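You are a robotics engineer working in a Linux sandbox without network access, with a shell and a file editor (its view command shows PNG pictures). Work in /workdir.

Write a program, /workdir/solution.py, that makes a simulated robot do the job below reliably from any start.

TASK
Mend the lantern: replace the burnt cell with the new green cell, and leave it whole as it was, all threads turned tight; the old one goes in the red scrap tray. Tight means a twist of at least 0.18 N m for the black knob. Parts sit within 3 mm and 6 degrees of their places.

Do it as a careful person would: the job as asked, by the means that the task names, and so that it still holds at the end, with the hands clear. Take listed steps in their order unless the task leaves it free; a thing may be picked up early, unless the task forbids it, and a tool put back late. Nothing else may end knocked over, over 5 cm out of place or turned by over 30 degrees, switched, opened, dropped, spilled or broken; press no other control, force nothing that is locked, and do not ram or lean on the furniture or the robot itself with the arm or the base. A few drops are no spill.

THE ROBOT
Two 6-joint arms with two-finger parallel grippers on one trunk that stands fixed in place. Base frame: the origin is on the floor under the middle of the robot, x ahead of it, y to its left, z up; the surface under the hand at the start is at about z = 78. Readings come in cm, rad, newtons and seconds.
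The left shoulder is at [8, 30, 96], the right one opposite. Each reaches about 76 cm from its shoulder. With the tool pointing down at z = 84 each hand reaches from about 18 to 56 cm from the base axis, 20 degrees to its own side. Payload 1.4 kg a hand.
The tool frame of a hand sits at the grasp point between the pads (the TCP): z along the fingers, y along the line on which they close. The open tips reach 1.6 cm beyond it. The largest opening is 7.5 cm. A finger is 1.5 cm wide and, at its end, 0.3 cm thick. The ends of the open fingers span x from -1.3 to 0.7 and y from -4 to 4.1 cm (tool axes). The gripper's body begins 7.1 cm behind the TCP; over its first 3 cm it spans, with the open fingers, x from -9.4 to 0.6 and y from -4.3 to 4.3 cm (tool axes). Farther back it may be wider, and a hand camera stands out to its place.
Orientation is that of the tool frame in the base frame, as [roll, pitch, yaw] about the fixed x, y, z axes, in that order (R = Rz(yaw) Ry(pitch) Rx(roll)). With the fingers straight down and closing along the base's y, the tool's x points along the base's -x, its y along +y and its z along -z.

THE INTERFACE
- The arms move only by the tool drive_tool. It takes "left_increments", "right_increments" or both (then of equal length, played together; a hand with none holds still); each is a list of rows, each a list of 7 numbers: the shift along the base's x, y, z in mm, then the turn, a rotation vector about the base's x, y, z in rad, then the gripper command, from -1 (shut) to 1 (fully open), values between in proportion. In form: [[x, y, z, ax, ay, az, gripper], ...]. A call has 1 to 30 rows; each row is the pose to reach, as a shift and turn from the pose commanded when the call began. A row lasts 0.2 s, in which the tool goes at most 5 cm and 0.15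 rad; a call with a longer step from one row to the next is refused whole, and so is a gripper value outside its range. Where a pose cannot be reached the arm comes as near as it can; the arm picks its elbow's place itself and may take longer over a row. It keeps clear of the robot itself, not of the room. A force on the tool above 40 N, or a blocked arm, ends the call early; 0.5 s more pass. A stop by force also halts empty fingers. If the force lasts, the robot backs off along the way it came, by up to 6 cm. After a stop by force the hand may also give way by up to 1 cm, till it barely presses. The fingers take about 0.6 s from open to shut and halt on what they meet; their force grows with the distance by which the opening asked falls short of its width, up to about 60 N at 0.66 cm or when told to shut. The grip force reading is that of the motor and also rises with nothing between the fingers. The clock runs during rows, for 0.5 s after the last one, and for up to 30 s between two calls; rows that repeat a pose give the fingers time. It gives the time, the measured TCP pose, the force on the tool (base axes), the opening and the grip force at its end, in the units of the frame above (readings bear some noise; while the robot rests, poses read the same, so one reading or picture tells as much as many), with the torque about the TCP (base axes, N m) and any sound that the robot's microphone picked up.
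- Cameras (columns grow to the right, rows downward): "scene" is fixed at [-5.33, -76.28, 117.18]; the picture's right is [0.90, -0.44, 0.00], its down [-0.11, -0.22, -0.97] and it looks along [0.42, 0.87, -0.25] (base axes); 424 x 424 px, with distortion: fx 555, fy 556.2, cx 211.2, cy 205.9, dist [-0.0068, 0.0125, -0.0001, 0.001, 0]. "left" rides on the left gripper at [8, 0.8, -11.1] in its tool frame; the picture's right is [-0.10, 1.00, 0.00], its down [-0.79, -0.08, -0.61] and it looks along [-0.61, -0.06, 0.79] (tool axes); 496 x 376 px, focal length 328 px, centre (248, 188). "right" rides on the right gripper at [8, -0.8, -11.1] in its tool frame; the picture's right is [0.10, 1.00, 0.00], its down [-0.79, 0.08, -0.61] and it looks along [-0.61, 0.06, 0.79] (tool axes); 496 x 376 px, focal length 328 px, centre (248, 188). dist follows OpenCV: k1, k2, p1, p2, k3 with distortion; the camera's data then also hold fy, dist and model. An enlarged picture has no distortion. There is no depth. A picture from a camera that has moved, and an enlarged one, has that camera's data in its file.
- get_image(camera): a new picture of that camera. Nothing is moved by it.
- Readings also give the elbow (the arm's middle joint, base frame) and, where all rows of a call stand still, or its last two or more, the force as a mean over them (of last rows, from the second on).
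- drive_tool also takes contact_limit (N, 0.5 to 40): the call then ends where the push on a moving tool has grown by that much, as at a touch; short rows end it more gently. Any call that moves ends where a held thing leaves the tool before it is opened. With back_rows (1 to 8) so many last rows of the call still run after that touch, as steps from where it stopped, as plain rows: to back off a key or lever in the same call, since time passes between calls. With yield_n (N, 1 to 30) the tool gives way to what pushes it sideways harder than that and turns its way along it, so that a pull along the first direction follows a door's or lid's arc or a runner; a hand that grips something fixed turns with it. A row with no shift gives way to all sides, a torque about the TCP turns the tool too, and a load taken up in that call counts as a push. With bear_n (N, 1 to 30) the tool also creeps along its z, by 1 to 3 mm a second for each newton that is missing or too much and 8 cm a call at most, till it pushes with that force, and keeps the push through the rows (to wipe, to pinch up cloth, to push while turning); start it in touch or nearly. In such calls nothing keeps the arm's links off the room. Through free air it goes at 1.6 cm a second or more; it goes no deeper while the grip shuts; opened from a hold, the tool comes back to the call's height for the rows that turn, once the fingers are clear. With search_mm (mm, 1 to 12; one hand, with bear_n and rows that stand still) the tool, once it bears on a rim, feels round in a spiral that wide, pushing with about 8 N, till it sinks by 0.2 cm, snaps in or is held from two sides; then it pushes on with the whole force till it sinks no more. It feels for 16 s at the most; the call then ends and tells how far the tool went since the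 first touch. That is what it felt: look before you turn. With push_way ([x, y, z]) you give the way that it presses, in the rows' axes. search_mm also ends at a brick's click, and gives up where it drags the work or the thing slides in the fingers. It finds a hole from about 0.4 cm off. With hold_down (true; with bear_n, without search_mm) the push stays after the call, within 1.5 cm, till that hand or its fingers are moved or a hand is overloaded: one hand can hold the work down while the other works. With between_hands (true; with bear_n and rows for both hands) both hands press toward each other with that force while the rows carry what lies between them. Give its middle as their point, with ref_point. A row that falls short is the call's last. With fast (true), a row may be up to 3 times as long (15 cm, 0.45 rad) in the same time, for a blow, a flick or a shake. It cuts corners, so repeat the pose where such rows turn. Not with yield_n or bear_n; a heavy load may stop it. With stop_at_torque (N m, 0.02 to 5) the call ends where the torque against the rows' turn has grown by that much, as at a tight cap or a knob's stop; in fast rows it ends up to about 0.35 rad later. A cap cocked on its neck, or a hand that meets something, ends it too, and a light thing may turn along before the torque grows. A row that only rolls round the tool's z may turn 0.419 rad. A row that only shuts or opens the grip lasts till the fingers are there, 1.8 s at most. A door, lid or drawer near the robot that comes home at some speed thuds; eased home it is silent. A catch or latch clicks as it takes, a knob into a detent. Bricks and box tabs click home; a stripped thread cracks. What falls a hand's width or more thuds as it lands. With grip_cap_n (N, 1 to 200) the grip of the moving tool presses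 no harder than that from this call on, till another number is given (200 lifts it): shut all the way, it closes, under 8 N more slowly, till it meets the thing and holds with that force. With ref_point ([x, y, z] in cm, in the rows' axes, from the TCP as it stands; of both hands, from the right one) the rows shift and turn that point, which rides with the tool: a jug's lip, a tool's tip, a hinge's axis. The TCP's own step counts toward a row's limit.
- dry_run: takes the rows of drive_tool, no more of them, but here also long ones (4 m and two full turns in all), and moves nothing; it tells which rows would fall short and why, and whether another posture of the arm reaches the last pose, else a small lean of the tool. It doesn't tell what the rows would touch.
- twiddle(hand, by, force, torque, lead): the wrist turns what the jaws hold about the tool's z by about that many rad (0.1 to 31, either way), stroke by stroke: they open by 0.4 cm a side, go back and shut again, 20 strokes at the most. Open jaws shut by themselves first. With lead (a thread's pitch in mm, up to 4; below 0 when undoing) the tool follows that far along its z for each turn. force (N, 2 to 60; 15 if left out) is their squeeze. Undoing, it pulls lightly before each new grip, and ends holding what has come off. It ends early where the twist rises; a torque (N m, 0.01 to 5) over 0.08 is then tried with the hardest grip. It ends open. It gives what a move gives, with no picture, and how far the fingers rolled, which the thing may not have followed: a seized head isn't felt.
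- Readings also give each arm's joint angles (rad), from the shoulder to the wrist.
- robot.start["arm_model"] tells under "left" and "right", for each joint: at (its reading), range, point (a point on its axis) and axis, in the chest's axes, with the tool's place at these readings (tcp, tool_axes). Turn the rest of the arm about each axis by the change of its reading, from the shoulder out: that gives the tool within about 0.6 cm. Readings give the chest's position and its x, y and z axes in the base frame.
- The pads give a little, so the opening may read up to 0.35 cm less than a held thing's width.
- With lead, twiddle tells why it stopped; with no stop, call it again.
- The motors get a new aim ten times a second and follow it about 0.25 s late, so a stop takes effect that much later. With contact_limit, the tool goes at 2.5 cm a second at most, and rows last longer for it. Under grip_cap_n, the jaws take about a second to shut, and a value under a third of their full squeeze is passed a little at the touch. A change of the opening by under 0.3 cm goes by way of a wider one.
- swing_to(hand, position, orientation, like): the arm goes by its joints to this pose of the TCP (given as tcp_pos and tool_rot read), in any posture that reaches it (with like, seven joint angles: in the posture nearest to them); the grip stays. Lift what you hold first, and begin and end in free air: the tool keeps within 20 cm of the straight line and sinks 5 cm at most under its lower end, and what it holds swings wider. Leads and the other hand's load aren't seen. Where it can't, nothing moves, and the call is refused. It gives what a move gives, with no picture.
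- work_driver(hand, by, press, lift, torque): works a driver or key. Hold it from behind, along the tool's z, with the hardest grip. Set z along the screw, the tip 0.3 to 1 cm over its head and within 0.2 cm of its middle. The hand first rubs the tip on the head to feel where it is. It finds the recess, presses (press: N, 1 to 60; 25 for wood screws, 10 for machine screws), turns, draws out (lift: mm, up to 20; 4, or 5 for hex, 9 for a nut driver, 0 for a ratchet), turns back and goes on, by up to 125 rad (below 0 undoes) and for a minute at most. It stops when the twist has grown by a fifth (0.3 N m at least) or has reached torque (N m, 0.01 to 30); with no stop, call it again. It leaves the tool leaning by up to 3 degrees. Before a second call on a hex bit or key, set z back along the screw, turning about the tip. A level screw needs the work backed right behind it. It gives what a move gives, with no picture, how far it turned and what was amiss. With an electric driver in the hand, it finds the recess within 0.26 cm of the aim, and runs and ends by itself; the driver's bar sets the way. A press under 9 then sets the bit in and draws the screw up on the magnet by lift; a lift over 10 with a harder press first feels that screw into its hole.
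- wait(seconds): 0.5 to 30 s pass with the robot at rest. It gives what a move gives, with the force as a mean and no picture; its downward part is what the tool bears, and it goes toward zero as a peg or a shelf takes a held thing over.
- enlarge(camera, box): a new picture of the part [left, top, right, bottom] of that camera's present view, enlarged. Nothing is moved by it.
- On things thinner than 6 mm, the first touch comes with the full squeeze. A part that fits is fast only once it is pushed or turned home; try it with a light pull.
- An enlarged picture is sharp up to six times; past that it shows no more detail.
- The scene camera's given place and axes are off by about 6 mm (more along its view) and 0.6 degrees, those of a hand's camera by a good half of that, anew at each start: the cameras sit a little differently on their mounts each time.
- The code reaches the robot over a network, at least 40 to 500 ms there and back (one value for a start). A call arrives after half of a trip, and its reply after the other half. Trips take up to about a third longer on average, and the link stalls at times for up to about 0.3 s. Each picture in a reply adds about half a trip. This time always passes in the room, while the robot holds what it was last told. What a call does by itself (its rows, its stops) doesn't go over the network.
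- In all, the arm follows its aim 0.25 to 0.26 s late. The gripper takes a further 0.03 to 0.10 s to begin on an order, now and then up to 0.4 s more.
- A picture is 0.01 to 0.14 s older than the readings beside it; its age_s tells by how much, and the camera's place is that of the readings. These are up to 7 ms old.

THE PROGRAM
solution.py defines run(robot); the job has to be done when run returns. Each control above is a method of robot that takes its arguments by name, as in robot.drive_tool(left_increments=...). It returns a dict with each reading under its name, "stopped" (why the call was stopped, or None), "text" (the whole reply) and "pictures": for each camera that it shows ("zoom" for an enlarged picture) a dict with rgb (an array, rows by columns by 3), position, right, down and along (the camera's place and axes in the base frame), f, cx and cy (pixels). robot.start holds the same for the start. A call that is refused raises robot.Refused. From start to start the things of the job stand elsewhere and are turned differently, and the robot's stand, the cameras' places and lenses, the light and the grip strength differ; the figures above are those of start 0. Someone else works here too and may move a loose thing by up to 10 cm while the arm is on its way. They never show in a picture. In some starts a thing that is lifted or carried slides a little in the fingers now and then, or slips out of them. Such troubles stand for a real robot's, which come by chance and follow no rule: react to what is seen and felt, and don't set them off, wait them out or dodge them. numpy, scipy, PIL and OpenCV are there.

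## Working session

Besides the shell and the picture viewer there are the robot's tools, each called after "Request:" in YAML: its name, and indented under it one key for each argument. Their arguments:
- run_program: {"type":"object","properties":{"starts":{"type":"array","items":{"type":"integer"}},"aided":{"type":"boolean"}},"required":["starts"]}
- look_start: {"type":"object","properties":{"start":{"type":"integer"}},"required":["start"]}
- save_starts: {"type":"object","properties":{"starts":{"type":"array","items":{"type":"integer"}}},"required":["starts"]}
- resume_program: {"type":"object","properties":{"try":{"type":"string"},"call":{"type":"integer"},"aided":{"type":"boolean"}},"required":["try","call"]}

Start 0 reads:
t: 0.0
left_tcp_pos: [39.76, 29.93, 88.43]
left_tool_rot: [3.135, 0.005, 3.124]
left_wrist_force: [0.3, 0.4, 0.5]
left_ft_torque: [-0.01, 0.02, 0.02]
left_finger_gap: 7.49
left_grip_force: 0.0
left_joint angles: [0.007, 0.464, 0.0, 1.634, 1.038, 1.578, -0.01]
left_elbow: [19.8, 29.9, 119.6]
right_tcp_pos: [39.68, -30.1, 88.36]
right_tool_rot: [-3.13, 0.004, -3.128]
right_wrist_force: [-0.7, -0.5, 0.4]
right_ft_torque: [-0.01, -0.05, 0.04]
right_finger_gap: 7.49
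right_grip_force: 0.0
right_joint angles: [0.005, 0.464, 0.0, 1.635, 1.038, 1.583, -0.01]
right_elbow: [19.79, -29.9, 119.6]
chest position: [-0.0, -0.01, 96.02]
chest axes: [[1.0, 0.0, 0.0], [0.0, 1.0, 0.0], [0.0, 0.0, 1.0]]
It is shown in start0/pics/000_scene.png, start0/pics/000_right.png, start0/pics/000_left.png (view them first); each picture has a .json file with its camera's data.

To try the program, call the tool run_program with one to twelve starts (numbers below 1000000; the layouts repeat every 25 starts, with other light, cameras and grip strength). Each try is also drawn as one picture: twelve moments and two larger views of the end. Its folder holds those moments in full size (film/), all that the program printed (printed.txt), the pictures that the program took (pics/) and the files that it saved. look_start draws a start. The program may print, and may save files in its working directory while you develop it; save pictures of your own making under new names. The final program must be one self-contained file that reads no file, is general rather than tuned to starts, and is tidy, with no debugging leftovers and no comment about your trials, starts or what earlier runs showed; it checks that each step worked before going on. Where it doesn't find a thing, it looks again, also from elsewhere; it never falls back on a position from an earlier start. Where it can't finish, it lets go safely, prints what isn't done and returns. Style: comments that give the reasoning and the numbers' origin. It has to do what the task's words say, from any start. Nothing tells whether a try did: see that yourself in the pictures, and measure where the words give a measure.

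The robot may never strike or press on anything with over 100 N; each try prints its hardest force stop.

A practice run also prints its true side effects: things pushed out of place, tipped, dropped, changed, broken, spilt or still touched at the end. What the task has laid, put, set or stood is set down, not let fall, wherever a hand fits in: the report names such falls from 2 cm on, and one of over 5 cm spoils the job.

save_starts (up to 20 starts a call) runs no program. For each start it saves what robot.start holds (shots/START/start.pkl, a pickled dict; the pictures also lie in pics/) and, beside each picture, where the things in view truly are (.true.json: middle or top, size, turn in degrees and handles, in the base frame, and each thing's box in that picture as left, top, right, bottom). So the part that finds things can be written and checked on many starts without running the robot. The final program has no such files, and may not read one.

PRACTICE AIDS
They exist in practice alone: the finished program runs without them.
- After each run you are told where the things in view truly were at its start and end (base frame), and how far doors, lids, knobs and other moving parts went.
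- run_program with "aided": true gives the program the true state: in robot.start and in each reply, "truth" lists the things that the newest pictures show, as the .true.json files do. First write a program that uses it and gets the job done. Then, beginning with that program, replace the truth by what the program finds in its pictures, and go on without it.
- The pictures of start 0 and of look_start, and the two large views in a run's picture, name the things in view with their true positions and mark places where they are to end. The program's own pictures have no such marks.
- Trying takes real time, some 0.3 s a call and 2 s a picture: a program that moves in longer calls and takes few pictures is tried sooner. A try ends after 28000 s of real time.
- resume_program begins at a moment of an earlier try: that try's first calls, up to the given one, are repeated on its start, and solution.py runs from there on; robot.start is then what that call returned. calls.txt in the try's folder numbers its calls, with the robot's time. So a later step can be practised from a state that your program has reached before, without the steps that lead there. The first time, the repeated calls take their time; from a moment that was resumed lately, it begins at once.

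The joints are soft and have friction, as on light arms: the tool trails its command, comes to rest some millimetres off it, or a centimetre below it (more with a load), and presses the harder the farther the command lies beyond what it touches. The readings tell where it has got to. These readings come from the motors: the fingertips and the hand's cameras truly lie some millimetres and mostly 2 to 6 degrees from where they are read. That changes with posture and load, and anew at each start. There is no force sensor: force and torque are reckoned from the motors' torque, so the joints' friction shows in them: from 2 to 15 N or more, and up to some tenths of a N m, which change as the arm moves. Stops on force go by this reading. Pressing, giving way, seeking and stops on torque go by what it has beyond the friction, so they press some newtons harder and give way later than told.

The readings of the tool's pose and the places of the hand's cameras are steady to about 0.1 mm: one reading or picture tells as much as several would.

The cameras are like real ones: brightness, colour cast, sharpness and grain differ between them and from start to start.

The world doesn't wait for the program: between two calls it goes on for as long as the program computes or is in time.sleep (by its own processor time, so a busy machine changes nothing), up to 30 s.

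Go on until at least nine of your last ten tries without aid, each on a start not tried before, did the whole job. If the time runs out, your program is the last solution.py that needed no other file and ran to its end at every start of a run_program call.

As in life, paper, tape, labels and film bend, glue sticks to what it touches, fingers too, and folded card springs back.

```bash
cd /workdir; ls -laR . | head -50; cat start0/pics/*.json; nproc; free -g; python3 -V
```

```text
.:
total 16
drwxr-xr-x  4 agent agent 4096 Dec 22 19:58 .
drwxr-xr-x 22 root  root  4096 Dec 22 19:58 ..
drwxr-xr-x  2 agent agent 4096 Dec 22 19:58 pics
drwxr-xr-x  3 agent agent 4096 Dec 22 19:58 start0

./pics:
total 8
drwxr-xr-x 2 agent agent 4096 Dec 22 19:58 .
drwxr-xr-x 4 agent agent 4096 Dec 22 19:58 ..

./start0:
total 12
drwxr-xr-x 3 agent agent 4096 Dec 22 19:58 .
drwxr-xr-x 4 agent agent 4096 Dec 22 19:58 ..
drwxr-xr-x 2 agent agent 4096 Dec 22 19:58 pics

./start0/pics:
total 776
drwxr-xr-x 2 agent agent   4096 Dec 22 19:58 .
drwxr-xr-x 3 agent agent   4096 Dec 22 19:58 ..
-rw-r--r-- 1 agent agent    195 Jan  1  1970 000_left.json
-rw-r--r-- 1 agent agent 228972 Jan  1  1970 000_left.png
-rw-r--r-- 1 agent agent    196 Jan  1  1970 000_right.json
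-rw-r--r-- 1 agent agent 243158 Jan  1  1970 000_right.png
-rw-r--r-- 1 agent agent    275 Jan  1  1970 000_scene.json
-rw-r--r-- 1 agent agent 296722 Jan  1  1970 000_scene.png
{"position": [31.62, 30.74, 99.51], "right": [0.1142, 0.9935, 0.0083], "down": [0.7825, -0.095, 0.6154], "along": [0.6121, -0.0638, -0.7881], "f": 328.1, "cx": 248.0, "cy": 188.0, "age_s": 0.026}{"position": [31.67, -30.87, 99.38], "right": [-0.1126, 0.9935, -0.0129], "down": [0.7839, 0.0968, 0.6133], "along": [0.6106, 0.059, -0.7897], "f": 328.1, "cx": 248.0, "cy": 188.0, "age_s": 0.046}{"position": [-5.33, -76.28, 117.18], "right": [0.8989, -0.4381, 0.0], "down": [-0.1095, -0.2246, -0.9683], "along": [0.4242, 0.8704, -0.2498], "f": 555.0, "cx": 211.2, "cy": 205.9, "fy": 556.2, "dist": [-0.0068, 0.0125, -0.0001, 0.001, 0], "model": "radial", "age_s": 0.032}2
               total        used        free      shared  buff/cache   available
Mem:               3           0           3           0           0           3
Swap:              0           0           0
Python 3.13.15
```

View /workdir/start0/pics/000_scene.png

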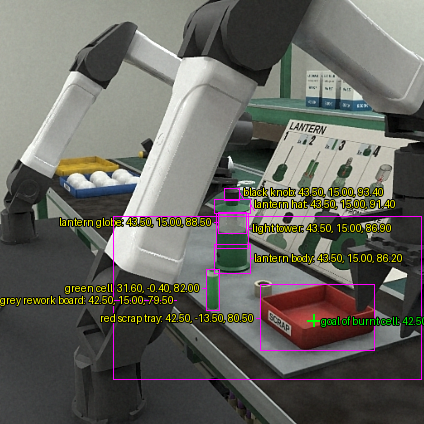

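View /workdir/start0/pics/000_right.png

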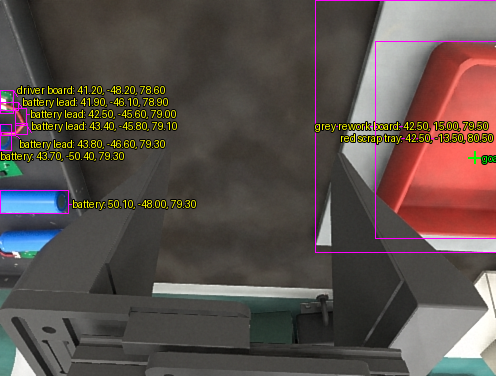

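View /workdir/start0/pics/000_left.png

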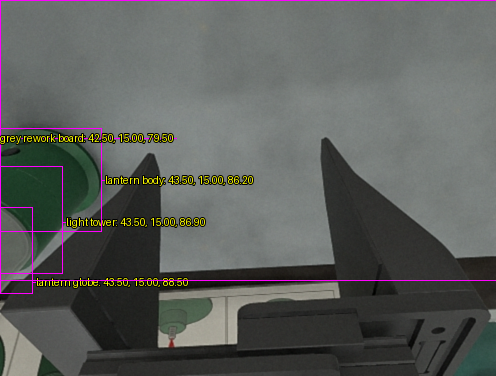

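Request:
save_starts:
  starts: [0,1,2,3,4,5,6,7,8,9,10,11,12,13,14,15,16,17,18,19]

```text
shots/0: start.pkl, pics/000_scene.true.json, pics/000_right.true.json, pics/000_left.true.json
shots/1: start.pkl, pics/000_scene.true.json, pics/000_right.true.json, pics/000_left.true.json
shots/2: start.pkl, pics/000_scene.true.json, pics/000_right.true.json, pics/000_left.true.json
shots/3: start.pkl, pics/000_scene.true.json, pics/000_right.true.json, pics/000_left.true.json
shots/4: start.pkl, pics/000_scene.true.json, pics/000_right.true.json, pics/000_left.true.json
shots/5: start.pkl, pics/000_scene.true.json, pics/000_right.true.json, pics/000_left.true.json
shots/6: start.pkl, pics/000_scene.true.json, pics/000_right.true.json, pics/000_left.true.json
shots/7: start.pkl, pics/000_scene.true.json, pics/000_right.true.json, pics/000_left.true.json
shots/8: start.pkl, pics/000_scene.true.json, pics/000_right.true.json, pics/000_left.true.json
shots/9: start.pkl, pics/000_scene.true.json, pics/000_right.true.json, pics/000_left.true.json
shots/10: start.pkl, pics/000_scene.true.json, pics/000_right.true.json, pics/000_left.true.json
shots/11: start.pkl, pics/000_scene.true.json, pics/000_right.true.json, pics/000_left.true.json
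shots/12: start.pkl, pics/000_scene.true.json, pics/000_right.true.json, pics/000_left.true.json
shots/13: start.pkl, pics/000_scene.true.json, pics/000_right.true.json, pics/000_left.true.json
shots/14: start.pkl, pics/000_scene.true.json, pics/000_right.true.json, pics/000_left.true.json
shots/15: start.pkl, pics/000_scene.true.json, pics/000_right.true.json, pics/000_left.true.json
shots/16: start.pkl, pics/000_scene.true.json, pics/000_right.true.json, pics/000_left.true.json
shots/17: start.pkl, pics/000_scene.true.json, pics/000_right.true.json, pics/000_left.true.json
shots/18: start.pkl, pics/000_scene.true.json, pics/000_right.true.json, pics/000_left.true.json
shots/19: start.pkl, pics/000_scene.true.json, pics/000_right.true.json, pics/000_left.true.json
```

Request:
look_start:
  start: 1

```text
t: 0.0
left_tcp_pos: [30.56, 30.39, 88.31]
left_tool_rot: [3.131, 0.007, 3.139]
left_wrist_force: [-0.3, 0.6, 0.2]
left_ft_torque: [0.02, -0.02, -0.01]
left_finger_gap: 7.49
left_grip_force: 0.0
left_joint angles: [-0.007, 0.134, 0.0, 2.075, 0.925, 1.581, -0.009]
left_elbow: [11.59, 29.99, 122.19]
right_tcp_pos: [39.7, -30.48, 88.4]
right_tool_rot: [-3.128, 0.004, -3.138]
right_wrist_force: [0.3, -0.2, 1.3]
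right_ft_torque: [-0.03, -0.01, -0.01]
right_finger_gap: 7.49
right_grip_force: 0.2
right_joint angles: [-0.005, 0.464, 0.0, 1.635, 1.038, 1.585, -0.01]
right_elbow: [19.8, -30.1, 119.6]
chest position: [0.0, -0.02, 96.01]
chest axes: [[1.0, 0.0, 0.0], [0.0, 1.0, 0.0], [0.0, 0.0, 1.0]]
pictures: runs/002_start1/pics/000_scene.png, runs/002_start1/pics/000_right.png, runs/002_start1/pics/000_left.png
```

```bash
cd /workdir; cat shots/0/pics/000_scene.true.json; echo; python3 -c "
import pickle
s=pickle.load(open('shots/0/start.pkl','rb'))
for k,v in s.items():
    if k=='pictures':
        for c,p in v.items(): print(c,{a:(b if a!='rgb' else b.shape) for a,b in p.items()})
    else: print(k,repr(v))
"; pip list 2>/dev/null
```

```text
{"time_s": 0.0, "things": [{"name": "green cell", "centre": [31.6, -0.4, 82.0], "size": [1.8, 1.8, 6.5], "yaw": 160.0, "tilt": 0, "foot_top_z": [78.8, 85.3], "box": [206, 269, 219, 310]}, {"name": "light tower", "centre": [43.5, 15.0, 86.9], "size": [6.0, 6.0, 6.6], "yaw": -90.0, "tilt": 0, "foot_top_z": [83.6, 90.2], "box": [216, 213, 248, 248]}, {"name": "lantern globe", "centre": [43.5, 15.0, 88.5], "size": [5.4, 5.4, 4.2], "yaw": -90.0, "tilt": 0, "foot_top_z": [86.4, 90.6], "box": [218, 212, 246, 233]}, {"name": "lantern hat", "centre": [43.5, 15.0, 91.4], "size": [7.0, 7.0, 2.3], "yaw": -90.0, "tilt": 0, "foot_top_z": [90.3, 92.6], "box": [214, 199, 250, 213]}, {"name": "black knob", "centre": [43.5, 15.0, 93.4], "size": [2.8, 2.8, 1.7], "yaw": -90.0, "tilt": 0, "foot_top_z": [92.6, 94.3], "box": [224, 188, 239, 200]}, {"name": "red scrap tray", "top": [42.5, -13.5, 79.2], "size": [10.8, 11.8], "yaw": -90.0}, {"name": "lantern body", "centre": [43.5, 15.0, 86.2], "size": [7.2, 7.2, 14.8], "yaw": -90.0, "tilt": 0, "foot_top_z": [78.8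, 93.6], "box": [214, 244, 250, 273]}, {"name": "grey rework board", "centre": [42.5, 15.0, 79.5], "size": [76.0, 24.0, 3.0], "yaw": -90.0, "tilt": 0, "foot_top_z": [78.0, 81.0], "box": [113, 216, 421, 379]}, {"name": "battery lead", "centre": [42.5, -45.6, 79.0], "moves": "turns", "axis": [-0.13, 0.14, 0.98], "pivot": [43.0, -45.5, 79.0], "now": -0.0, "shut_open": [0.0, 110.0]}, {"name": "battery lead", "centre": [43.4, -45.8, 79.1], "moves": "turns", "axis": [-0.72, -0.69, -0.1], "pivot": [43.7, -46.2, 79.2], "now": 0.0, "shut_open": [0.0, 110.0]}, {"name": "red scrap tray", "centre": [42.5, -13.5, 80.5], "size": [12.0, 13.0, 3.5], "yaw": -90.0, "tilt": 0, "foot_top_z": [78.8, 82.3], "box": [260, 284, 374, 350]}, {"name": "battery lead", "centre": [41.9, -46.1, 78.9], "moves": "turns", "axis": [-0.29, -0.01, 0.96], "pivot": [42.0, -45.7, 78.9], "now": 0.0, "shut_open": [0.0, 110.0]}, {"name": "battery lead", "centre": [43.8, -46.6, 79.3], "moves": "turns", "axis": [-0.24, 0.11, 0.96], "pivot": [43.8, -47.1, 79.3], "now": 0.0, "shut_open": [0.0, 110.0]}, {"name": "driver board", "centre": [41.2, -48.2, 78.6], "moves": "turns", "axis": [-0.32, -0.94, -0.11], "pivot": [41.7, -46.6, 78.8], "now": -0.0, "shut_open": [0.0, 170.0]}, {"name": "battery", "centre": [43.7, -50.4, 79.3], "size": [1.8, 1.8, 6.5], "yaw": 174.0, "tilt": 90, "foot_top_z": [78.4, 80.2]}, {"name": "battery", "centre": [50.1, -48.0, 79.3], "size": [1.8, 1.8, 6.5], "yaw": 3.0, "tilt": 90, "foot_top_z": [78.4, 80.2]}]}
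stopped None
text 't: 0.0\nleft_tcp_pos: [39.76, 29.93, 88.43]\nleft_tool_rot: [3.135, 0.005, 3.124]\nleft_wrist_force: [0.3, 0.4, 0.5]\nleft_ft_torque: [-0.01, 0.02, 0.02]\nleft_finger_gap: 7.49\nleft_grip_force: 0.0\nleft_joint angles: [0.007, 0.464, 0.0, 1.634, 1.038, 1.578, -0.01]\nleft_elbow: [19.8, 29.9, 119.6]\nright_tcp_pos: [39.68, -30.1, 88.36]\nright_tool_rot: [-3.13, 0.004, -3.128]\nright_wrist_force: [-0.7, -0.5, 0.4]\nright_ft_torque: [-0.01, -0.05, 0.04]\nright_finger_gap: 7.49\nright_grip_force: 0.0\nright_joint angles: [0.005, 0.464, 0.0, 1.635, 1.038, 1.583, -0.01]\nright_elbow: [19.79, -29.9, 119.6]\nchest position: [-0.0, -0.01, 96.02]\nchest axes: [[1.0, 0.0, 0.0], [0.0, 1.0, 0.0], [0.0, 0.0, 1.0]]'
t 0.0
left_tcp_pos [39.76, 29.93, 88.43]
left_tool_rot [3.135, 0.005, 3.124]
left_wrist_force [0.3, 0.4, 0.5]
left_ft_torque [-0.01, 0.02, 0.02]
left_finger_gap 7.49
left_grip_force 0.0
left_joint angles [0.007, 0.464, 0.0, 1.634, 1.038, 1.578, -0.01]
left_elbow [19.8, 29.9, 119.6]
right_tcp_pos [39.68, -30.1, 88.36]
right_tool_rot [-3.13, 0.004, -3.128]
right_wrist_force [-0.7, -0.5, 0.4]
right_ft_torque [-0.01, -0.05, 0.04]
right_finger_gap 7.49
right_grip_force 0.0
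right_joint angles [0.005, 0.464, 0.0, 1.635, 1.038, 1.583, -0.01]
right_elbow [19.79, -29.9, 119.6]
chest position [-0.0, -0.01, 96.02]
chest axes [[1.0, 0.0, 0.0], [0.0, 1.0, 0.0], [0.0, 0.0, 1.0]]
scene {'position': array([ -5.33, -76.28, 117.18]), 'right': array([ 0.8989, -0.4381,  0.    ]), 'down': array([-0.1095, -0.2246, -0.9683]), 'along': array([ 0.4242,  0.8704, -0.2498]), 'f': 555.0, 'cx': 211.2, 'cy': 205.9, 'fy': 556.2, 'dist': array([-0.0068,  0.0125, -0.0001,  0.001 ,  0.    ]), 'model': 'radial', 'age_s': 0.032, 'rgb': (424, 424, 3)}
right {'position': array([ 31.67, -30.87,  99.38]), 'right': array([-0.1126,  0.9935, -0.0129]), 'down': array([0.7839, 0.0968, 0.6133]), 'along': array([ 0.6106,  0.059 , -0.7897]), 'f': 328.1, 'cx': 248.0, 'cy': 188.0, 'age_s': 0.046, 'rgb': (376, 496, 3)}
left {'position': array([31.62, 30.74, 99.51]), 'right': array([0.1142, 0.9935, 0.0083]), 'down': array([ 0.7825, -0.095 ,  0.6154]), 'along': array([ 0.6121, -0.0638, -0.7881]), 'f': 328.1, 'cx': 248.0, 'cy': 188.0, 'age_s': 0.026, 'rgb': (376, 496, 3)}
arm_model {'left': {'at': [0.00716, 0.46391, 0.0, 1.63293, 1.03847, 1.5783, -0.0103], 'range': [[-2.58309, 3.01942], [-1.53589, 2.05949], [0.0, 0.0], [0.03491, 3.05433], [-1.53589, 1.53589], [0.03491, 3.10669], [-2.05949, 2.05949]], 'point': [[6.0, 30.0, -4.09], [8.0, 29.98, 0.0], [8.0, 29.98, 0.0], [19.81, 29.9, 23.61], [44.01, 29.73, 16.49], [48.01, 29.7, 9.12], [44.08, 29.76, 5.56]], 'axis': [[0.0, 0.0, -1.0], [0.0071, 1.0, 0.0], [0.0, 0.0, 0.0], [0.0071, 1.0, 0.0], [0.0071, 1.0, 0.0], [1.0, -0.0071, 0.0061], [-0.0062, -0.0074, 1.0]], 'slides': [False, False, False, False, False, False, False], 'tcp': [39.76, 29.93, -7.56], 'tool_axes': [[-0.9998, 0.0173, -0.006], [0.0173, 0.9998, 0.0075], [0.0062, 0.0074, -1.0]]}, 'right':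 {'at': [0.00489, 0.46426, 0.0, 1.6359, 1.03777, 1.58354, -0.00977], 'range': [[-2.58309, 3.01942], [-1.53589, 2.05949], [0.0, 0.0], [0.03491, 3.05433], [-1.53589, 1.53589], [0.03491, 3.10669], [-2.05949, 2.05949]], 'point': [[6.0, -30.0, -4.09], [8.0, -29.99, 0.0], [8.0, -29.99, 0.0], [19.82, -29.93, 23.61], [44.0, -29.81, 16.41], [47.97, -29.8, 9.03], [44.04, -29.86, 5.48]], 'axis': [[0.0, 0.0, 1.0], [-0.0049, 1.0, 0.0], [0.0, 0.0, 0.0], [-0.0049, 1.0, 0.0], [-0.0049, 1.0, 0.0], [-1.0, -0.0049, -0.0037], [0.0038, -0.0127, -0.9999]], 'slides': [False, False, False, False, False, False, False], 'tcp': [39.69, -30.09, -7.63], 'tool_axes': [[-0.9999, -0.0146, -0.0036], [-0.0145, 0.9998, -0.0128], [0.0038, -0.0127, -0.9999]]}}
```

View /workdir/runs/002_start1/pics/000_scene.png

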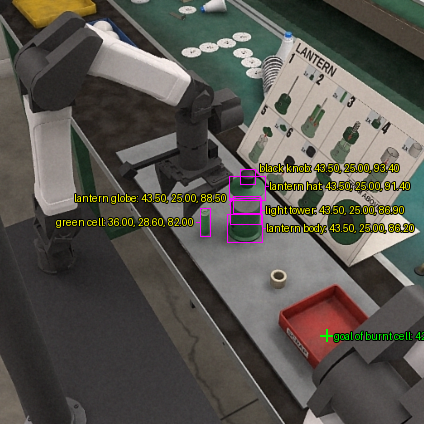

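Request:
save_starts:
  starts: [20,21,22,23,24,25,26,27,28,29]

```text
shots/20: start.pkl, pics/000_scene.true.json, pics/000_right.true.json, pics/000_left.true.json
shots/21: start.pkl, pics/000_scene.true.json, pics/000_right.true.json, pics/000_left.true.json
shots/22: start.pkl, pics/000_scene.true.json, pics/000_right.true.json, pics/000_left.true.json
shots/23: start.pkl, pics/000_scene.true.json, pics/000_right.true.json, pics/000_left.true.json
shots/24: start.pkl, pics/000_scene.true.json, pics/000_right.true.json, pics/000_left.true.json
shots/25: start.pkl, pics/000_scene.true.json, pics/000_right.true.json, pics/000_left.true.json
shots/26: start.pkl, pics/000_scene.true.json, pics/000_right.true.json, pics/000_left.true.json
shots/27: start.pkl, pics/000_scene.true.json, pics/000_right.true.json, pics/000_left.true.json
shots/28: start.pkl, pics/000_scene.true.json, pics/000_right.true.json, pics/000_left.true.json
shots/29: start.pkl, pics/000_scene.true.json, pics/000_right.true.json, pics/000_left.true.json
```

```bash
cd /workdir; cat > tab.py <<'E'
import pickle,json,glob,numpy as np
from PIL import Image
ims=[]
for i in range(30):
    s=pickle.load(open(f'shots/{i}/start.pkl','rb'))
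    T={}
    for c in ['scene','left','right']:
        for t in json.load(open(f'shots/{i}/pics/000_{c}.true.json'))['things']:
            if 'centre' in t: T[t['name']]=t
    print(i,'L',s['left_tcp_pos'],'R',s['right_tcp_pos'],'cam',s['pictures']['scene']['position'],s['pictures']['scene']['rgb'].shape, s['pictures']['scene']['f'],s['pictures']['left']['f'],s['pictures']['left']['rgb'].shape)
    print('   ',' | '.join(f"{n}:{T[n]['centre']} {T[n].get('yaw')}" for n in ['lantern body','green cell','red scrap tray','grey rework board'] if n in T))
    print('   ',{n:T[n].get('size') for n in T if n not in ['battery lead','driver board','battery']})
    ims.append(s['pictures']['scene']['rgb'])
for k in range(3):
    W=Image.new('RGB',(424*4,424*3))
    for j,im in enumerate(ims[k*12:k*12+12]):
        W.paste(Image.fromarray(im),(424*(j%4),424*(j//4)))
    W.save(f'm{k}.png')
E
python3 tab.py
```

```text
0 L [39.76, 29.93, 88.43] R [39.68, -30.1, 88.36] cam [ -5.33 -76.28 117.18] (424, 424, 3) 555.0 328.1 (376, 496, 3)
    lantern body:[43.5, 15.0, 86.2] -90.0 | green cell:[31.6, -0.4, 82.0] 160.0 | red scrap tray:[42.5, -13.5, 80.5] -90.0 | grey rework board:[42.5, 15.0, 79.5] -90.0
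    {'green cell': [1.8, 1.8, 6.5], 'light tower': [6.0, 6.0, 6.6], 'lantern globe': [5.4, 5.4, 4.2], 'lantern hat': [7.0, 7.0, 2.3], 'black knob': [2.8, 2.8, 1.7], 'lantern body': [7.2, 7.2, 14.8], 'grey rework board': [76.0, 24.0, 3.0], 'red scrap tray': [12.0, 13.0, 3.5]}
1 L [30.56, 30.39, 88.31] R [39.7, -30.48, 88.4] cam [ -3.69 -43.8  164.97] (424, 424, 3) 572.4 328.1 (376, 496, 3)
    lantern body:[43.5, 25.0, 86.2] -90.0 | green cell:[36.0, 28.6, 82.0] 102.0
    {'green cell': [1.8, 1.8, 6.5], 'light tower': [6.0, 6.0, 6.6], 'lantern globe': [5.4, 5.4, 4.2], 'lantern hat': [7.0, 7.0, 2.3], 'black knob': [2.8, 2.8, 1.7], 'lantern body': [7.2, 7.2, 14.8]}
2 L [39.69, 30.17, 88.41] R [39.75, -30.5, 88.41] cam [ 14.44 -18.74 177.85] (424, 424, 3) 527.6 328.1 (376, 496, 3)
    lantern body:[48.5, 20.0, 86.2] -90.0 | green cell:[45.7, 10.3, 82.0] 165.0 | grey rework board:[47.5, 20.0, 79.5] -90.0
    {'green cell': [1.8, 1.8, 6.5], 'light tower': [6.0, 6.0, 6.6], 'lantern globe': [5.4, 5.4, 4.2], 'lantern hat': [7.0, 7.0, 2.3], 'black knob': [2.8, 2.8, 1.7], 'lantern body': [7.2, 7.2, 14.8], 'grey rework board': [76.0, 24.0, 3.0]}
3 L [39.73, 30.11, 88.41] R [39.68, -30.08, 88.34] cam [  5.26 -77.43 117.55] (424, 424, 3) 572.4 328.1 (376, 496, 3)
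    lantern body:[38.5, 20.0, 86.2] -90.0 | green cell:[41.2, 13.2, 82.0] -117.0 | grey rework board:[37.5, 20.0, 79.5] -90.0
    {'green cell': [1.8, 1.8, 6.5], 'light tower': [6.0, 6.0, 6.6], 'lantern globe': [5.4, 5.4, 4.2], 'lantern hat': [7.0, 7.0, 2.3], 'black knob': [2.8, 2.8, 1.7], 'lantern body': [7.2, 7.2, 14.8], 'grey rework board': [76.0, 24.0, 3.0]}
4 L [39.75, 29.96, 88.42] R [39.67, -29.57, 88.42] cam [ 15.5  -46.5  168.15] (424, 424, 3) 493.2 328.1 (376, 496, 3)
    lantern body:[48.5, 15.0, 86.2] -90.0 | green cell:[38.6, 15.9, 82.0] 54.0 | grey rework board:[47.5, 15.0, 79.5] -90.0
    {'green cell': [1.8, 1.8, 6.5], 'light tower': [6.0, 6.0, 6.6], 'lantern globe': [5.4, 5.4, 4.2], 'lantern hat': [7.0, 7.0, 2.3], 'black knob': [2.8, 2.8, 1.7], 'lantern body': [7.2, 7.2, 14.8], 'grey rework board': [76.0, 24.0, 3.0]}
5 L [39.75, 30.21, 88.44] R [39.75, -30.01, 88.44] cam [ 15.31  47.52 159.41] (424, 424, 3) 477.2 328.1 (376, 496, 3)
    lantern body:[48.5, 5.0, 86.2] -90.0 | green cell:[51.9, -13.7, 82.0] -141.0 | red scrap tray:[47.5, -23.5, 80.5] -90.0 | grey rework board:[47.5, 5.0, 79.5] -90.0
    {'green cell': [1.8, 1.8, 6.5], 'light tower': [6.0, 6.0, 6.6], 'lantern globe': [5.4, 5.4, 4.2], 'lantern hat': [7.0, 7.0, 2.3], 'black knob': [2.8, 2.8, 1.7], 'red scrap tray': [12.0, 13.0, 3.5], 'lantern body': [7.2, 7.2, 14.8], 'grey rework board': [76.0, 24.0, 3.0], 'green press button': None, 'thin nylon block': [4.0, 3.0, 1.1], 'battery tray': [24.0, 30.0, 2.2]}
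6 L [30.45, 30.14, 88.32] R [39.71, -30.35, 88.38] cam [  7.29 -73.29 127.4 ] (424, 424, 3) 572.4 328.1 (376, 496, 3)
    lantern body:[43.5, 25.0, 86.2] -90.0 | green cell:[51.7, 16.2, 82.0] -13.0
    {'green cell': [1.8, 1.8, 6.5], 'light tower': [6.0, 6.0, 6.6], 'lantern globe': [5.4, 5.4, 4.2], 'lantern hat': [7.0, 7.0, 2.3], 'black knob': [2.8, 2.8, 1.7], 'lantern body': [7.2, 7.2, 14.8]}
7 L [30.58, 30.14, 88.29] R [39.78, -29.7, 88.43] cam [  3.78   1.04 150.33] (424, 424, 3) 169.2 328.1 (376, 496, 3)
    lantern body:[43.5, 25.0, 86.2] -90.0 | green cell:[40.6, 35.3, 82.0] -167.0
    {'green cell': [1.8, 1.8, 6.5], 'light tower': [6.0, 6.0, 6.6], 'lantern globe': [5.4, 5.4, 4.2], 'lantern hat': [7.0, 7.0, 2.3], 'black knob': [2.8, 2.8, 1.7], 'lantern body': [7.2, 7.2, 14.8]}
8 L [39.8, 30.29, 88.45] R [39.76, -29.74, 88.39] cam [  9.6  -76.38 125.15] (424, 424, 3) 572.4 328.1 (376, 496, 3)
    lantern body:[43.5, 20.0, 86.2] -90.0 | green cell:[38.1, 2.2, 82.0] 16.0 | grey rework board:[42.5, 20.0, 79.5] -90.0
    {'green cell': [1.8, 1.8, 6.5], 'light tower': [6.0, 6.0, 6.6], 'lantern globe': [5.4, 5.4, 4.2], 'lantern hat': [7.0, 7.0, 2.3], 'black knob': [2.8, 2.8, 1.7], 'lantern body': [7.2, 7.2, 14.8], 'grey rework board': [76.0, 24.0, 3.0]}
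9 L [39.76, 30.28, 88.4] R [39.76, -30.11, 88.33] cam [  3.92  -0.41 150.46] (424, 424, 3) 219.1 328.1 (376, 496, 3)
    lantern body:[48.5, 15.0, 86.2] -90.0 | green cell:[56.7, 2.7, 82.0] -61.0 | red scrap tray:[47.5, -13.5, 80.5] -90.0 | grey rework board:[47.5, 15.0, 79.5] -90.0
    {'green cell': [1.8, 1.8, 6.5], 'light tower': [6.0, 6.0, 6.6], 'lantern globe': [5.4, 5.4, 4.2], 'lantern hat': [7.0, 7.0, 2.3], 'black knob': [2.8, 2.8, 1.7], 'lantern body': [7.2, 7.2, 14.8], 'grey rework board': [76.0, 24.0, 3.0], 'red scrap tray': [12.0, 13.0, 3.5]}
10 L [30.52, 30.11, 88.3] R [39.7, -30.41, 88.4] cam [  9.74 -37.92 171.32] (424, 424, 3) 572.4 328.1 (376, 496, 3)
    lantern body:[43.5, 25.0, 86.2] -90.0 | green cell:[51.5, 23.1, 82.0] 165.0
    {'green cell': [1.8, 1.8, 6.5], 'light tower': [6.0, 6.0, 6.6], 'lantern globe': [5.4, 5.4, 4.2], 'lantern hat': [7.0, 7.0, 2.3], 'black knob': [2.8, 2.8, 1.7], 'lantern body': [7.2, 7.2, 14.8]}
11 L [39.7, 30.02, 88.38] R [39.72, -30.13, 88.39] cam [ 14.14 -21.14 175.14] (424, 424, 3) 572.4 328.1 (376, 496, 3)
    lantern body:[48.5, 10.0, 86.2] -90.0 | green cell:[40.4, -4.4, 82.0] 41.0 | red scrap tray:[52.1, -12.9, 80.5] 53.0 | grey rework board:[47.5, 10.0, 79.5] -90.0
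    {'green cell': [1.8, 1.8, 6.5], 'light tower': [6.0, 6.0, 6.6], 'lantern globe': [5.4, 5.4, 4.2], 'lantern hat': [7.0, 7.0, 2.3], 'black knob': [2.8, 2.8, 1.7], 'red scrap tray': [12.0, 13.0, 3.5], 'lantern body': [7.2, 7.2, 14.8], 'grey rework board': [76.0, 24.0, 3.0], 'battery tray': [24.0, 30.0, 2.2], 'lantern leaflet': [42.0, 19.3, 26.5]}
12 L [30.49, 29.84, 88.29] R [39.65, -29.83, 88.41] cam [  1.17 -44.82 161.98] (424, 424, 3) 495.2 328.1 (376, 496, 3)
    lantern body:[43.5, 25.0, 86.2] -90.0 | green cell:[49.7, 12.6, 82.0] -73.0 | grey rework board:[42.5, 25.0, 79.5] -90.0
    {'green cell': [1.8, 1.8, 6.5], 'light tower': [6.0, 6.0, 6.6], 'lantern globe': [5.4, 5.4, 4.2], 'lantern hat': [7.0, 7.0, 2.3], 'black knob': [2.8, 2.8, 1.7], 'lantern body': [7.2, 7.2, 14.8], 'grey rework board': [76.0, 24.0, 3.0]}
13 L [39.7, 30.51, 88.48] R [39.7, -30.05, 88.41] cam [  9.28  79.75 117.36] (424, 424, 3) 430.1 328.1 (376, 496, 3)
    lantern body:[38.5, 10.0, 86.2] -90.0 | green cell:[27.0, 2.0, 82.0] -70.0 | red scrap tray:[43.1, -9.3, 80.5] 154.0 | grey rework board:[37.5, 10.0, 79.5] -90.0
    {'green cell': [1.8, 1.8, 6.5], 'light tower': [6.0, 6.0, 6.6], 'lantern globe': [5.4, 5.4, 4.2], 'lantern hat': [7.0, 7.0, 2.3], 'black knob': [2.8, 2.8, 1.7], 'lantern body': [7.2, 7.2, 14.8], 'red scrap tray': [12.0, 13.0, 3.5], 'grey rework board': [76.0, 24.0, 3.0], 'green press button': None, 'thin nylon block': [4.0, 3.0, 1.1], 'lantern leaflet': [42.0, 19.3, 26.5], 'battery tray': [24.0, 30.0, 2.2]}
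14 L [39.81, 29.92, 88.43] R [39.7, -30.11, 88.4] cam [  7.35 -40.76 167.99] (424, 424, 3) 572.4 328.1 (376, 496, 3)
    lantern body:[48.5, 20.0, 86.2] -90.0 | green cell:[42.8, 5.5, 82.0] -105.0 | red scrap tray:[47.5, -8.5, 80.5] -90.0 | grey rework board:[47.5, 20.0, 79.5] -90.0
    {'green cell': [1.8, 1.8, 6.5], 'light tower': [6.0, 6.0, 6.6], 'lantern globe': [5.4, 5.4, 4.2], 'lantern hat': [7.0, 7.0, 2.3], 'black knob': [2.8, 2.8, 1.7], 'lantern body': [7.2, 7.2, 14.8], 'grey rework board': [76.0, 24.0, 3.0], 'red scrap tray': [12.0, 13.0, 3.5]}
15 L [39.77, 30.03, 88.44] R [39.7, -30.29, 88.38] cam [-19.49 -72.87 175.1 ] (424, 424, 3) 572.4 328.1 (376, 496, 3)
    lantern body:[48.5, 20.0, 86.2] -90.0 | green cell:[42.4, 17.3, 82.0] 92.0 | grey rework board:[47.5, 20.0, 79.5] -90.0
    {'green cell': [1.8, 1.8, 6.5], 'light tower': [6.0, 6.0, 6.6], 'lantern globe': [5.4, 5.4, 4.2], 'lantern hat': [7.0, 7.0, 2.3], 'black knob': [2.8, 2.8, 1.7], 'lantern body': [7.2, 7.2, 14.8], 'grey rework board': [76.0, 24.0, 3.0]}
16 L [39.71, 29.97, 88.47] R [39.67, -30.08, 88.44] cam [  2.69  -0.66 148.83] (424, 424, 3) 166.0 328.1 (376, 496, 3)
    lantern body:[43.5, 5.0, 86.2] -90.0 | green cell:[35.5, -14.6, 82.0] -72.0 | red scrap tray:[42.5, -23.5, 80.5] -90.0 | grey rework board:[42.5, 5.0, 79.5] -90.0
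    {'green cell': [1.8, 1.8, 6.5], 'light tower': [6.0, 6.0, 6.6], 'lantern globe': [5.4, 5.4, 4.2], 'lantern hat': [7.0, 7.0, 2.3], 'black knob': [2.8, 2.8, 1.7], 'red scrap tray': [12.0, 13.0, 3.5], 'lantern body': [7.2, 7.2, 14.8], 'grey rework board': [76.0, 24.0, 3.0], 'thin nylon block': [4.0, 3.0, 1.1], 'lantern leaflet': [42.0, 19.3, 26.5], 'battery tray': [24.0, 30.0, 2.2], 'empty housing': [6.7, 6.7, 7.2], 'press ram': None}
17 L [39.83, 29.96, 88.41] R [39.76, -30.23, 88.44] cam [-25.25 -51.73 133.61] (424, 424, 3) 469.1 328.1 (376, 496, 3)
    lantern body:[38.5, 20.0, 86.2] -90.0 | green cell:[48.2, 18.3, 82.0] -17.0 | grey rework board:[37.5, 20.0, 79.5] -90.0
    {'green cell': [1.8, 1.8, 6.5], 'light tower': [6.0, 6.0, 6.6], 'lantern globe': [5.4, 5.4, 4.2], 'lantern hat': [7.0, 7.0, 2.3], 'black knob': [2.8, 2.8, 1.7], 'lantern body': [7.2, 7.2, 14.8], 'grey rework board': [76.0, 24.0, 3.0]}
18 L [39.69, 29.97, 88.41] R [39.81, -30.25, 88.41] cam [ -2.4  -47.38 160.61] (424, 424, 3) 534.6 328.1 (376, 496, 3)
    lantern body:[48.5, 20.0, 86.2] -90.0 | green cell:[52.0, 29.6, 82.0] -96.0 | grey rework board:[47.5, 20.0, 79.5] -90.0
    {'green cell': [1.8, 1.8, 6.5], 'light tower': [6.0, 6.0, 6.6], 'lantern globe': [5.4, 5.4, 4.2], 'lantern hat': [7.0, 7.0, 2.3], 'black knob': [2.8, 2.8, 1.7], 'lantern body': [7.2, 7.2, 14.8], 'grey rework board': [76.0, 24.0, 3.0], 'battery tray': [24.0, 30.0, 2.2]}
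19 L [39.76, 30.05, 88.42] R [39.74, -30.51, 88.37] cam [ 17.29 -20.96 176.45] (424, 424, 3) 572.4 328.1 (376, 496, 3)
    lantern body:[48.5, 15.0, 86.2] -90.0 | green cell:[48.5, 22.1, 82.0] -157.0 | grey rework board:[47.5, 15.0, 79.5] -90.0
    {'green cell': [1.8, 1.8, 6.5], 'light tower': [6.0, 6.0, 6.6], 'lantern globe': [5.4, 5.4, 4.2], 'lantern hat': [7.0, 7.0, 2.3], 'black knob': [2.8, 2.8, 1.7], 'lantern body': [7.2, 7.2, 14.8], 'grey rework board': [76.0, 24.0, 3.0]}
20 L [39.73, 29.93, 88.42] R [39.73, -30.28, 88.43] cam [ 16.1   46.47 166.35] (424, 424, 3) 438.8 328.1 (376, 496, 3)
    lantern body:[48.5, 10.0, 86.2] -90.0 | green cell:[55.5, -7.4, 82.0] 13.0 | red scrap tray:[47.5, -18.5, 80.5] -90.0 | grey rework board:[47.5, 10.0, 79.5] -90.0
    {'green cell': [1.8, 1.8, 6.5], 'light tower': [6.0, 6.0, 6.6], 'lantern globe': [5.4, 5.4, 4.2], 'lantern hat': [7.0, 7.0, 2.3], 'black knob': [2.8, 2.8, 1.7], 'red scrap tray': [12.0, 13.0, 3.5], 'lantern body': [7.2, 7.2, 14.8], 'grey rework board': [76.0, 24.0, 3.0], 'lantern leaflet': [42.0, 19.3, 26.5], 'battery tray': [24.0, 30.0, 2.2]}
21 L [39.76, 30.04, 88.73] R [39.69, -29.95, 88.42] cam [  3.01   0.15 149.16] (424, 424, 3) 183.5 328.1 (376, 496, 3)
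    lantern body:[43.5, 10.0, 86.2] -90.0 | green cell:[38.7, -0.5, 82.0] -56.0 | red scrap tray:[35.4, -12.5, 80.5] 80.0 | grey rework board:[42.5, 10.0, 79.5] -90.0
    {'green cell': [1.8, 1.8, 6.5], 'light tower': [6.0, 6.0, 6.6], 'lantern globe': [5.4, 5.4, 4.2], 'lantern hat': [7.0, 7.0, 2.3], 'black knob': [2.8, 2.8, 1.7], 'red scrap tray': [12.0, 13.0, 3.5], 'lantern body': [7.2, 7.2, 14.8], 'grey rework board': [76.0, 24.0, 3.0], 'thin nylon block': [4.0, 3.0, 1.1]}
22 L [39.72, 30.08, 88.42] R [39.76, -30.05, 88.41] cam [ 15.11 -18.14 177.12] (424, 424, 3) 536.5 328.1 (376, 496, 3)
    lantern body:[48.5, 15.0, 86.2] -90.0 | green cell:[52.7, 6.6, 82.0] -70.0 | red scrap tray:[47.5, -13.5, 80.5] -90.0 | grey rework board:[47.5, 15.0, 79.5] -90.0
    {'green cell': [1.8, 1.8, 6.5], 'light tower': [6.0, 6.0, 6.6], 'lantern globe': [5.4, 5.4, 4.2], 'lantern hat': [7.0, 7.0, 2.3], 'black knob': [2.8, 2.8, 1.7], 'lantern body': [7.2, 7.2, 14.8], 'grey rework board': [76.0, 24.0, 3.0], 'red scrap tray': [12.0, 13.0, 3.5]}
23 L [39.76, 30.11, 88.37] R [39.65, -30.08, 88.43] cam [  3.23   0.76 149.49] (424, 424, 3) 163.1 328.1 (376, 496, 3)
    lantern body:[48.5, 15.0, 86.2] -90.0 | green cell:[53.0, 8.2, 82.0] -29.0 | grey rework board:[47.5, 15.0, 79.5] -90.0
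    {'green cell': [1.8, 1.8, 6.5], 'light tower': [6.0, 6.0, 6.6], 'lantern globe': [5.4, 5.4, 4.2], 'lantern hat': [7.0, 7.0, 2.3], 'black knob': [2.8, 2.8, 1.7], 'lantern body': [7.2, 7.2, 14.8], 'grey rework board': [76.0, 24.0, 3.0]}
24 L [39.77, 30.45, 88.42] R [39.63, -30.27, 88.42] cam [ 21.72  43.78 163.48] (424, 424, 3) 460.6 328.1 (376, 496, 3)
    lantern body:[48.5, 10.0, 86.2] -90.0 | green cell:[55.1, -7.6, 82.0] -164.0 | red scrap tray:[47.5, -18.5, 80.5] -90.0 | grey rework board:[47.5, 10.0, 79.5] -90.0
    {'green cell': [1.8, 1.8, 6.5], 'light tower': [6.0, 6.0, 6.6], 'lantern globe': [5.4, 5.4, 4.2], 'lantern hat': [7.0, 7.0, 2.3], 'black knob': [2.8, 2.8, 1.7], 'red scrap tray': [12.0, 13.0, 3.5], 'lantern body': [7.2, 7.2, 14.8], 'grey rework board': [76.0, 24.0, 3.0], 'battery tray': [24.0, 30.0, 2.2]}
25 L [39.78, 29.6, 88.49] R [39.71, -30.02, 88.41] cam [ -4.59 -42.64 165.68] (424, 424, 3) 572.4 328.1 (376, 496, 3)
    lantern body:[43.5, 15.0, 86.2] -90.0 | green cell:[31.6, -0.4, 82.0] 160.0 | red scrap tray:[42.5, -13.5, 80.5] -90.0 | grey rework board:[42.5, 15.0, 79.5] -90.0
    {'green cell': [1.8, 1.8, 6.5], 'light tower': [6.0, 6.0, 6.6], 'lantern globe': [5.4, 5.4, 4.2], 'lantern hat': [7.0, 7.0, 2.3], 'black knob': [2.8, 2.8, 1.7], 'lantern body': [7.2, 7.2, 14.8], 'grey rework board': [76.0, 24.0, 3.0], 'red scrap tray': [12.0, 13.0, 3.5], 'battery tray': [24.0, 30.0, 2.2]}
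26 L [30.61, 29.86, 88.26] R [39.71, -29.64, 88.43] cam [  4.29 -42.75 168.77] (424, 424, 3) 572.4 328.1 (376, 496, 3)
    lantern body:[43.5, 25.0, 86.2] -90.0 | green cell:[36.0, 28.6, 82.0] 102.0 | grey rework board:[42.5, 25.0, 79.5] -90.0
    {'green cell': [1.8, 1.8, 6.5], 'light tower': [6.0, 6.0, 6.6], 'lantern globe': [5.4, 5.4, 4.2], 'lantern hat': [7.0, 7.0, 2.3], 'black knob': [2.8, 2.8, 1.7], 'lantern body': [7.2, 7.2, 14.8], 'grey rework board': [76.0, 24.0, 3.0]}
27 L [39.65, 30.13, 88.39] R [39.71, -30.52, 88.43] cam [-13.47 -68.71 180.77] (424, 424, 3) 572.4 328.1 (376, 496, 3)
    lantern body:[48.5, 20.0, 86.2] -90.0 | green cell:[45.7, 10.3, 82.0] 165.0 | grey rework board:[47.5, 20.0, 79.5] -90.0
    {'green cell': [1.8, 1.8, 6.5], 'light tower': [6.0, 6.0, 6.6], 'lantern globe': [5.4, 5.4, 4.2], 'lantern hat': [7.0, 7.0, 2.3], 'black knob': [2.8, 2.8, 1.7], 'lantern body': [7.2, 7.2, 14.8], 'grey rework board': [76.0, 24.0, 3.0]}
28 L [39.75, 30.29, 88.39] R [39.66, -30.25, 88.35] cam [ -16.39 -106.43  123.07] (424, 424, 3) 572.4 328.1 (376, 496, 3)
    lantern body:[38.5, 20.0, 86.2] -90.0 | green cell:[41.2, 13.2, 82.0] -117.0 | grey rework board:[37.5, 20.0, 79.5] -90.0
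    {'green cell': [1.8, 1.8, 6.5], 'light tower': [6.0, 6.0, 6.6], 'lantern globe': [5.4, 5.4, 4.2], 'lantern hat': [7.0, 7.0, 2.3], 'black knob': [2.8, 2.8, 1.7], 'lantern body': [7.2, 7.2, 14.8], 'grey rework board': [76.0, 24.0, 3.0]}
29 L [39.77, 30.24, 88.4] R [39.68, -30.04, 88.38] cam [ 12.09 -50.05 164.44] (424, 424, 3) 493.8 328.1 (376, 496, 3)
    lantern body:[48.5, 15.0, 86.2] -90.0 | green cell:[38.6, 15.9, 82.0] 54.0 | grey rework board:[47.5, 15.0, 79.5] -90.0
    {'green cell': [1.8, 1.8, 6.5], 'light tower': [6.0, 6.0, 6.6], 'lantern globe': [5.4, 5.4, 4.2], 'lantern hat': [7.0, 7.0, 2.3], 'black knob': [2.8, 2.8, 1.7], 'lantern body': [7.2, 7.2, 14.8], 'grey rework board': [76.0, 24.0, 3.0]}
```

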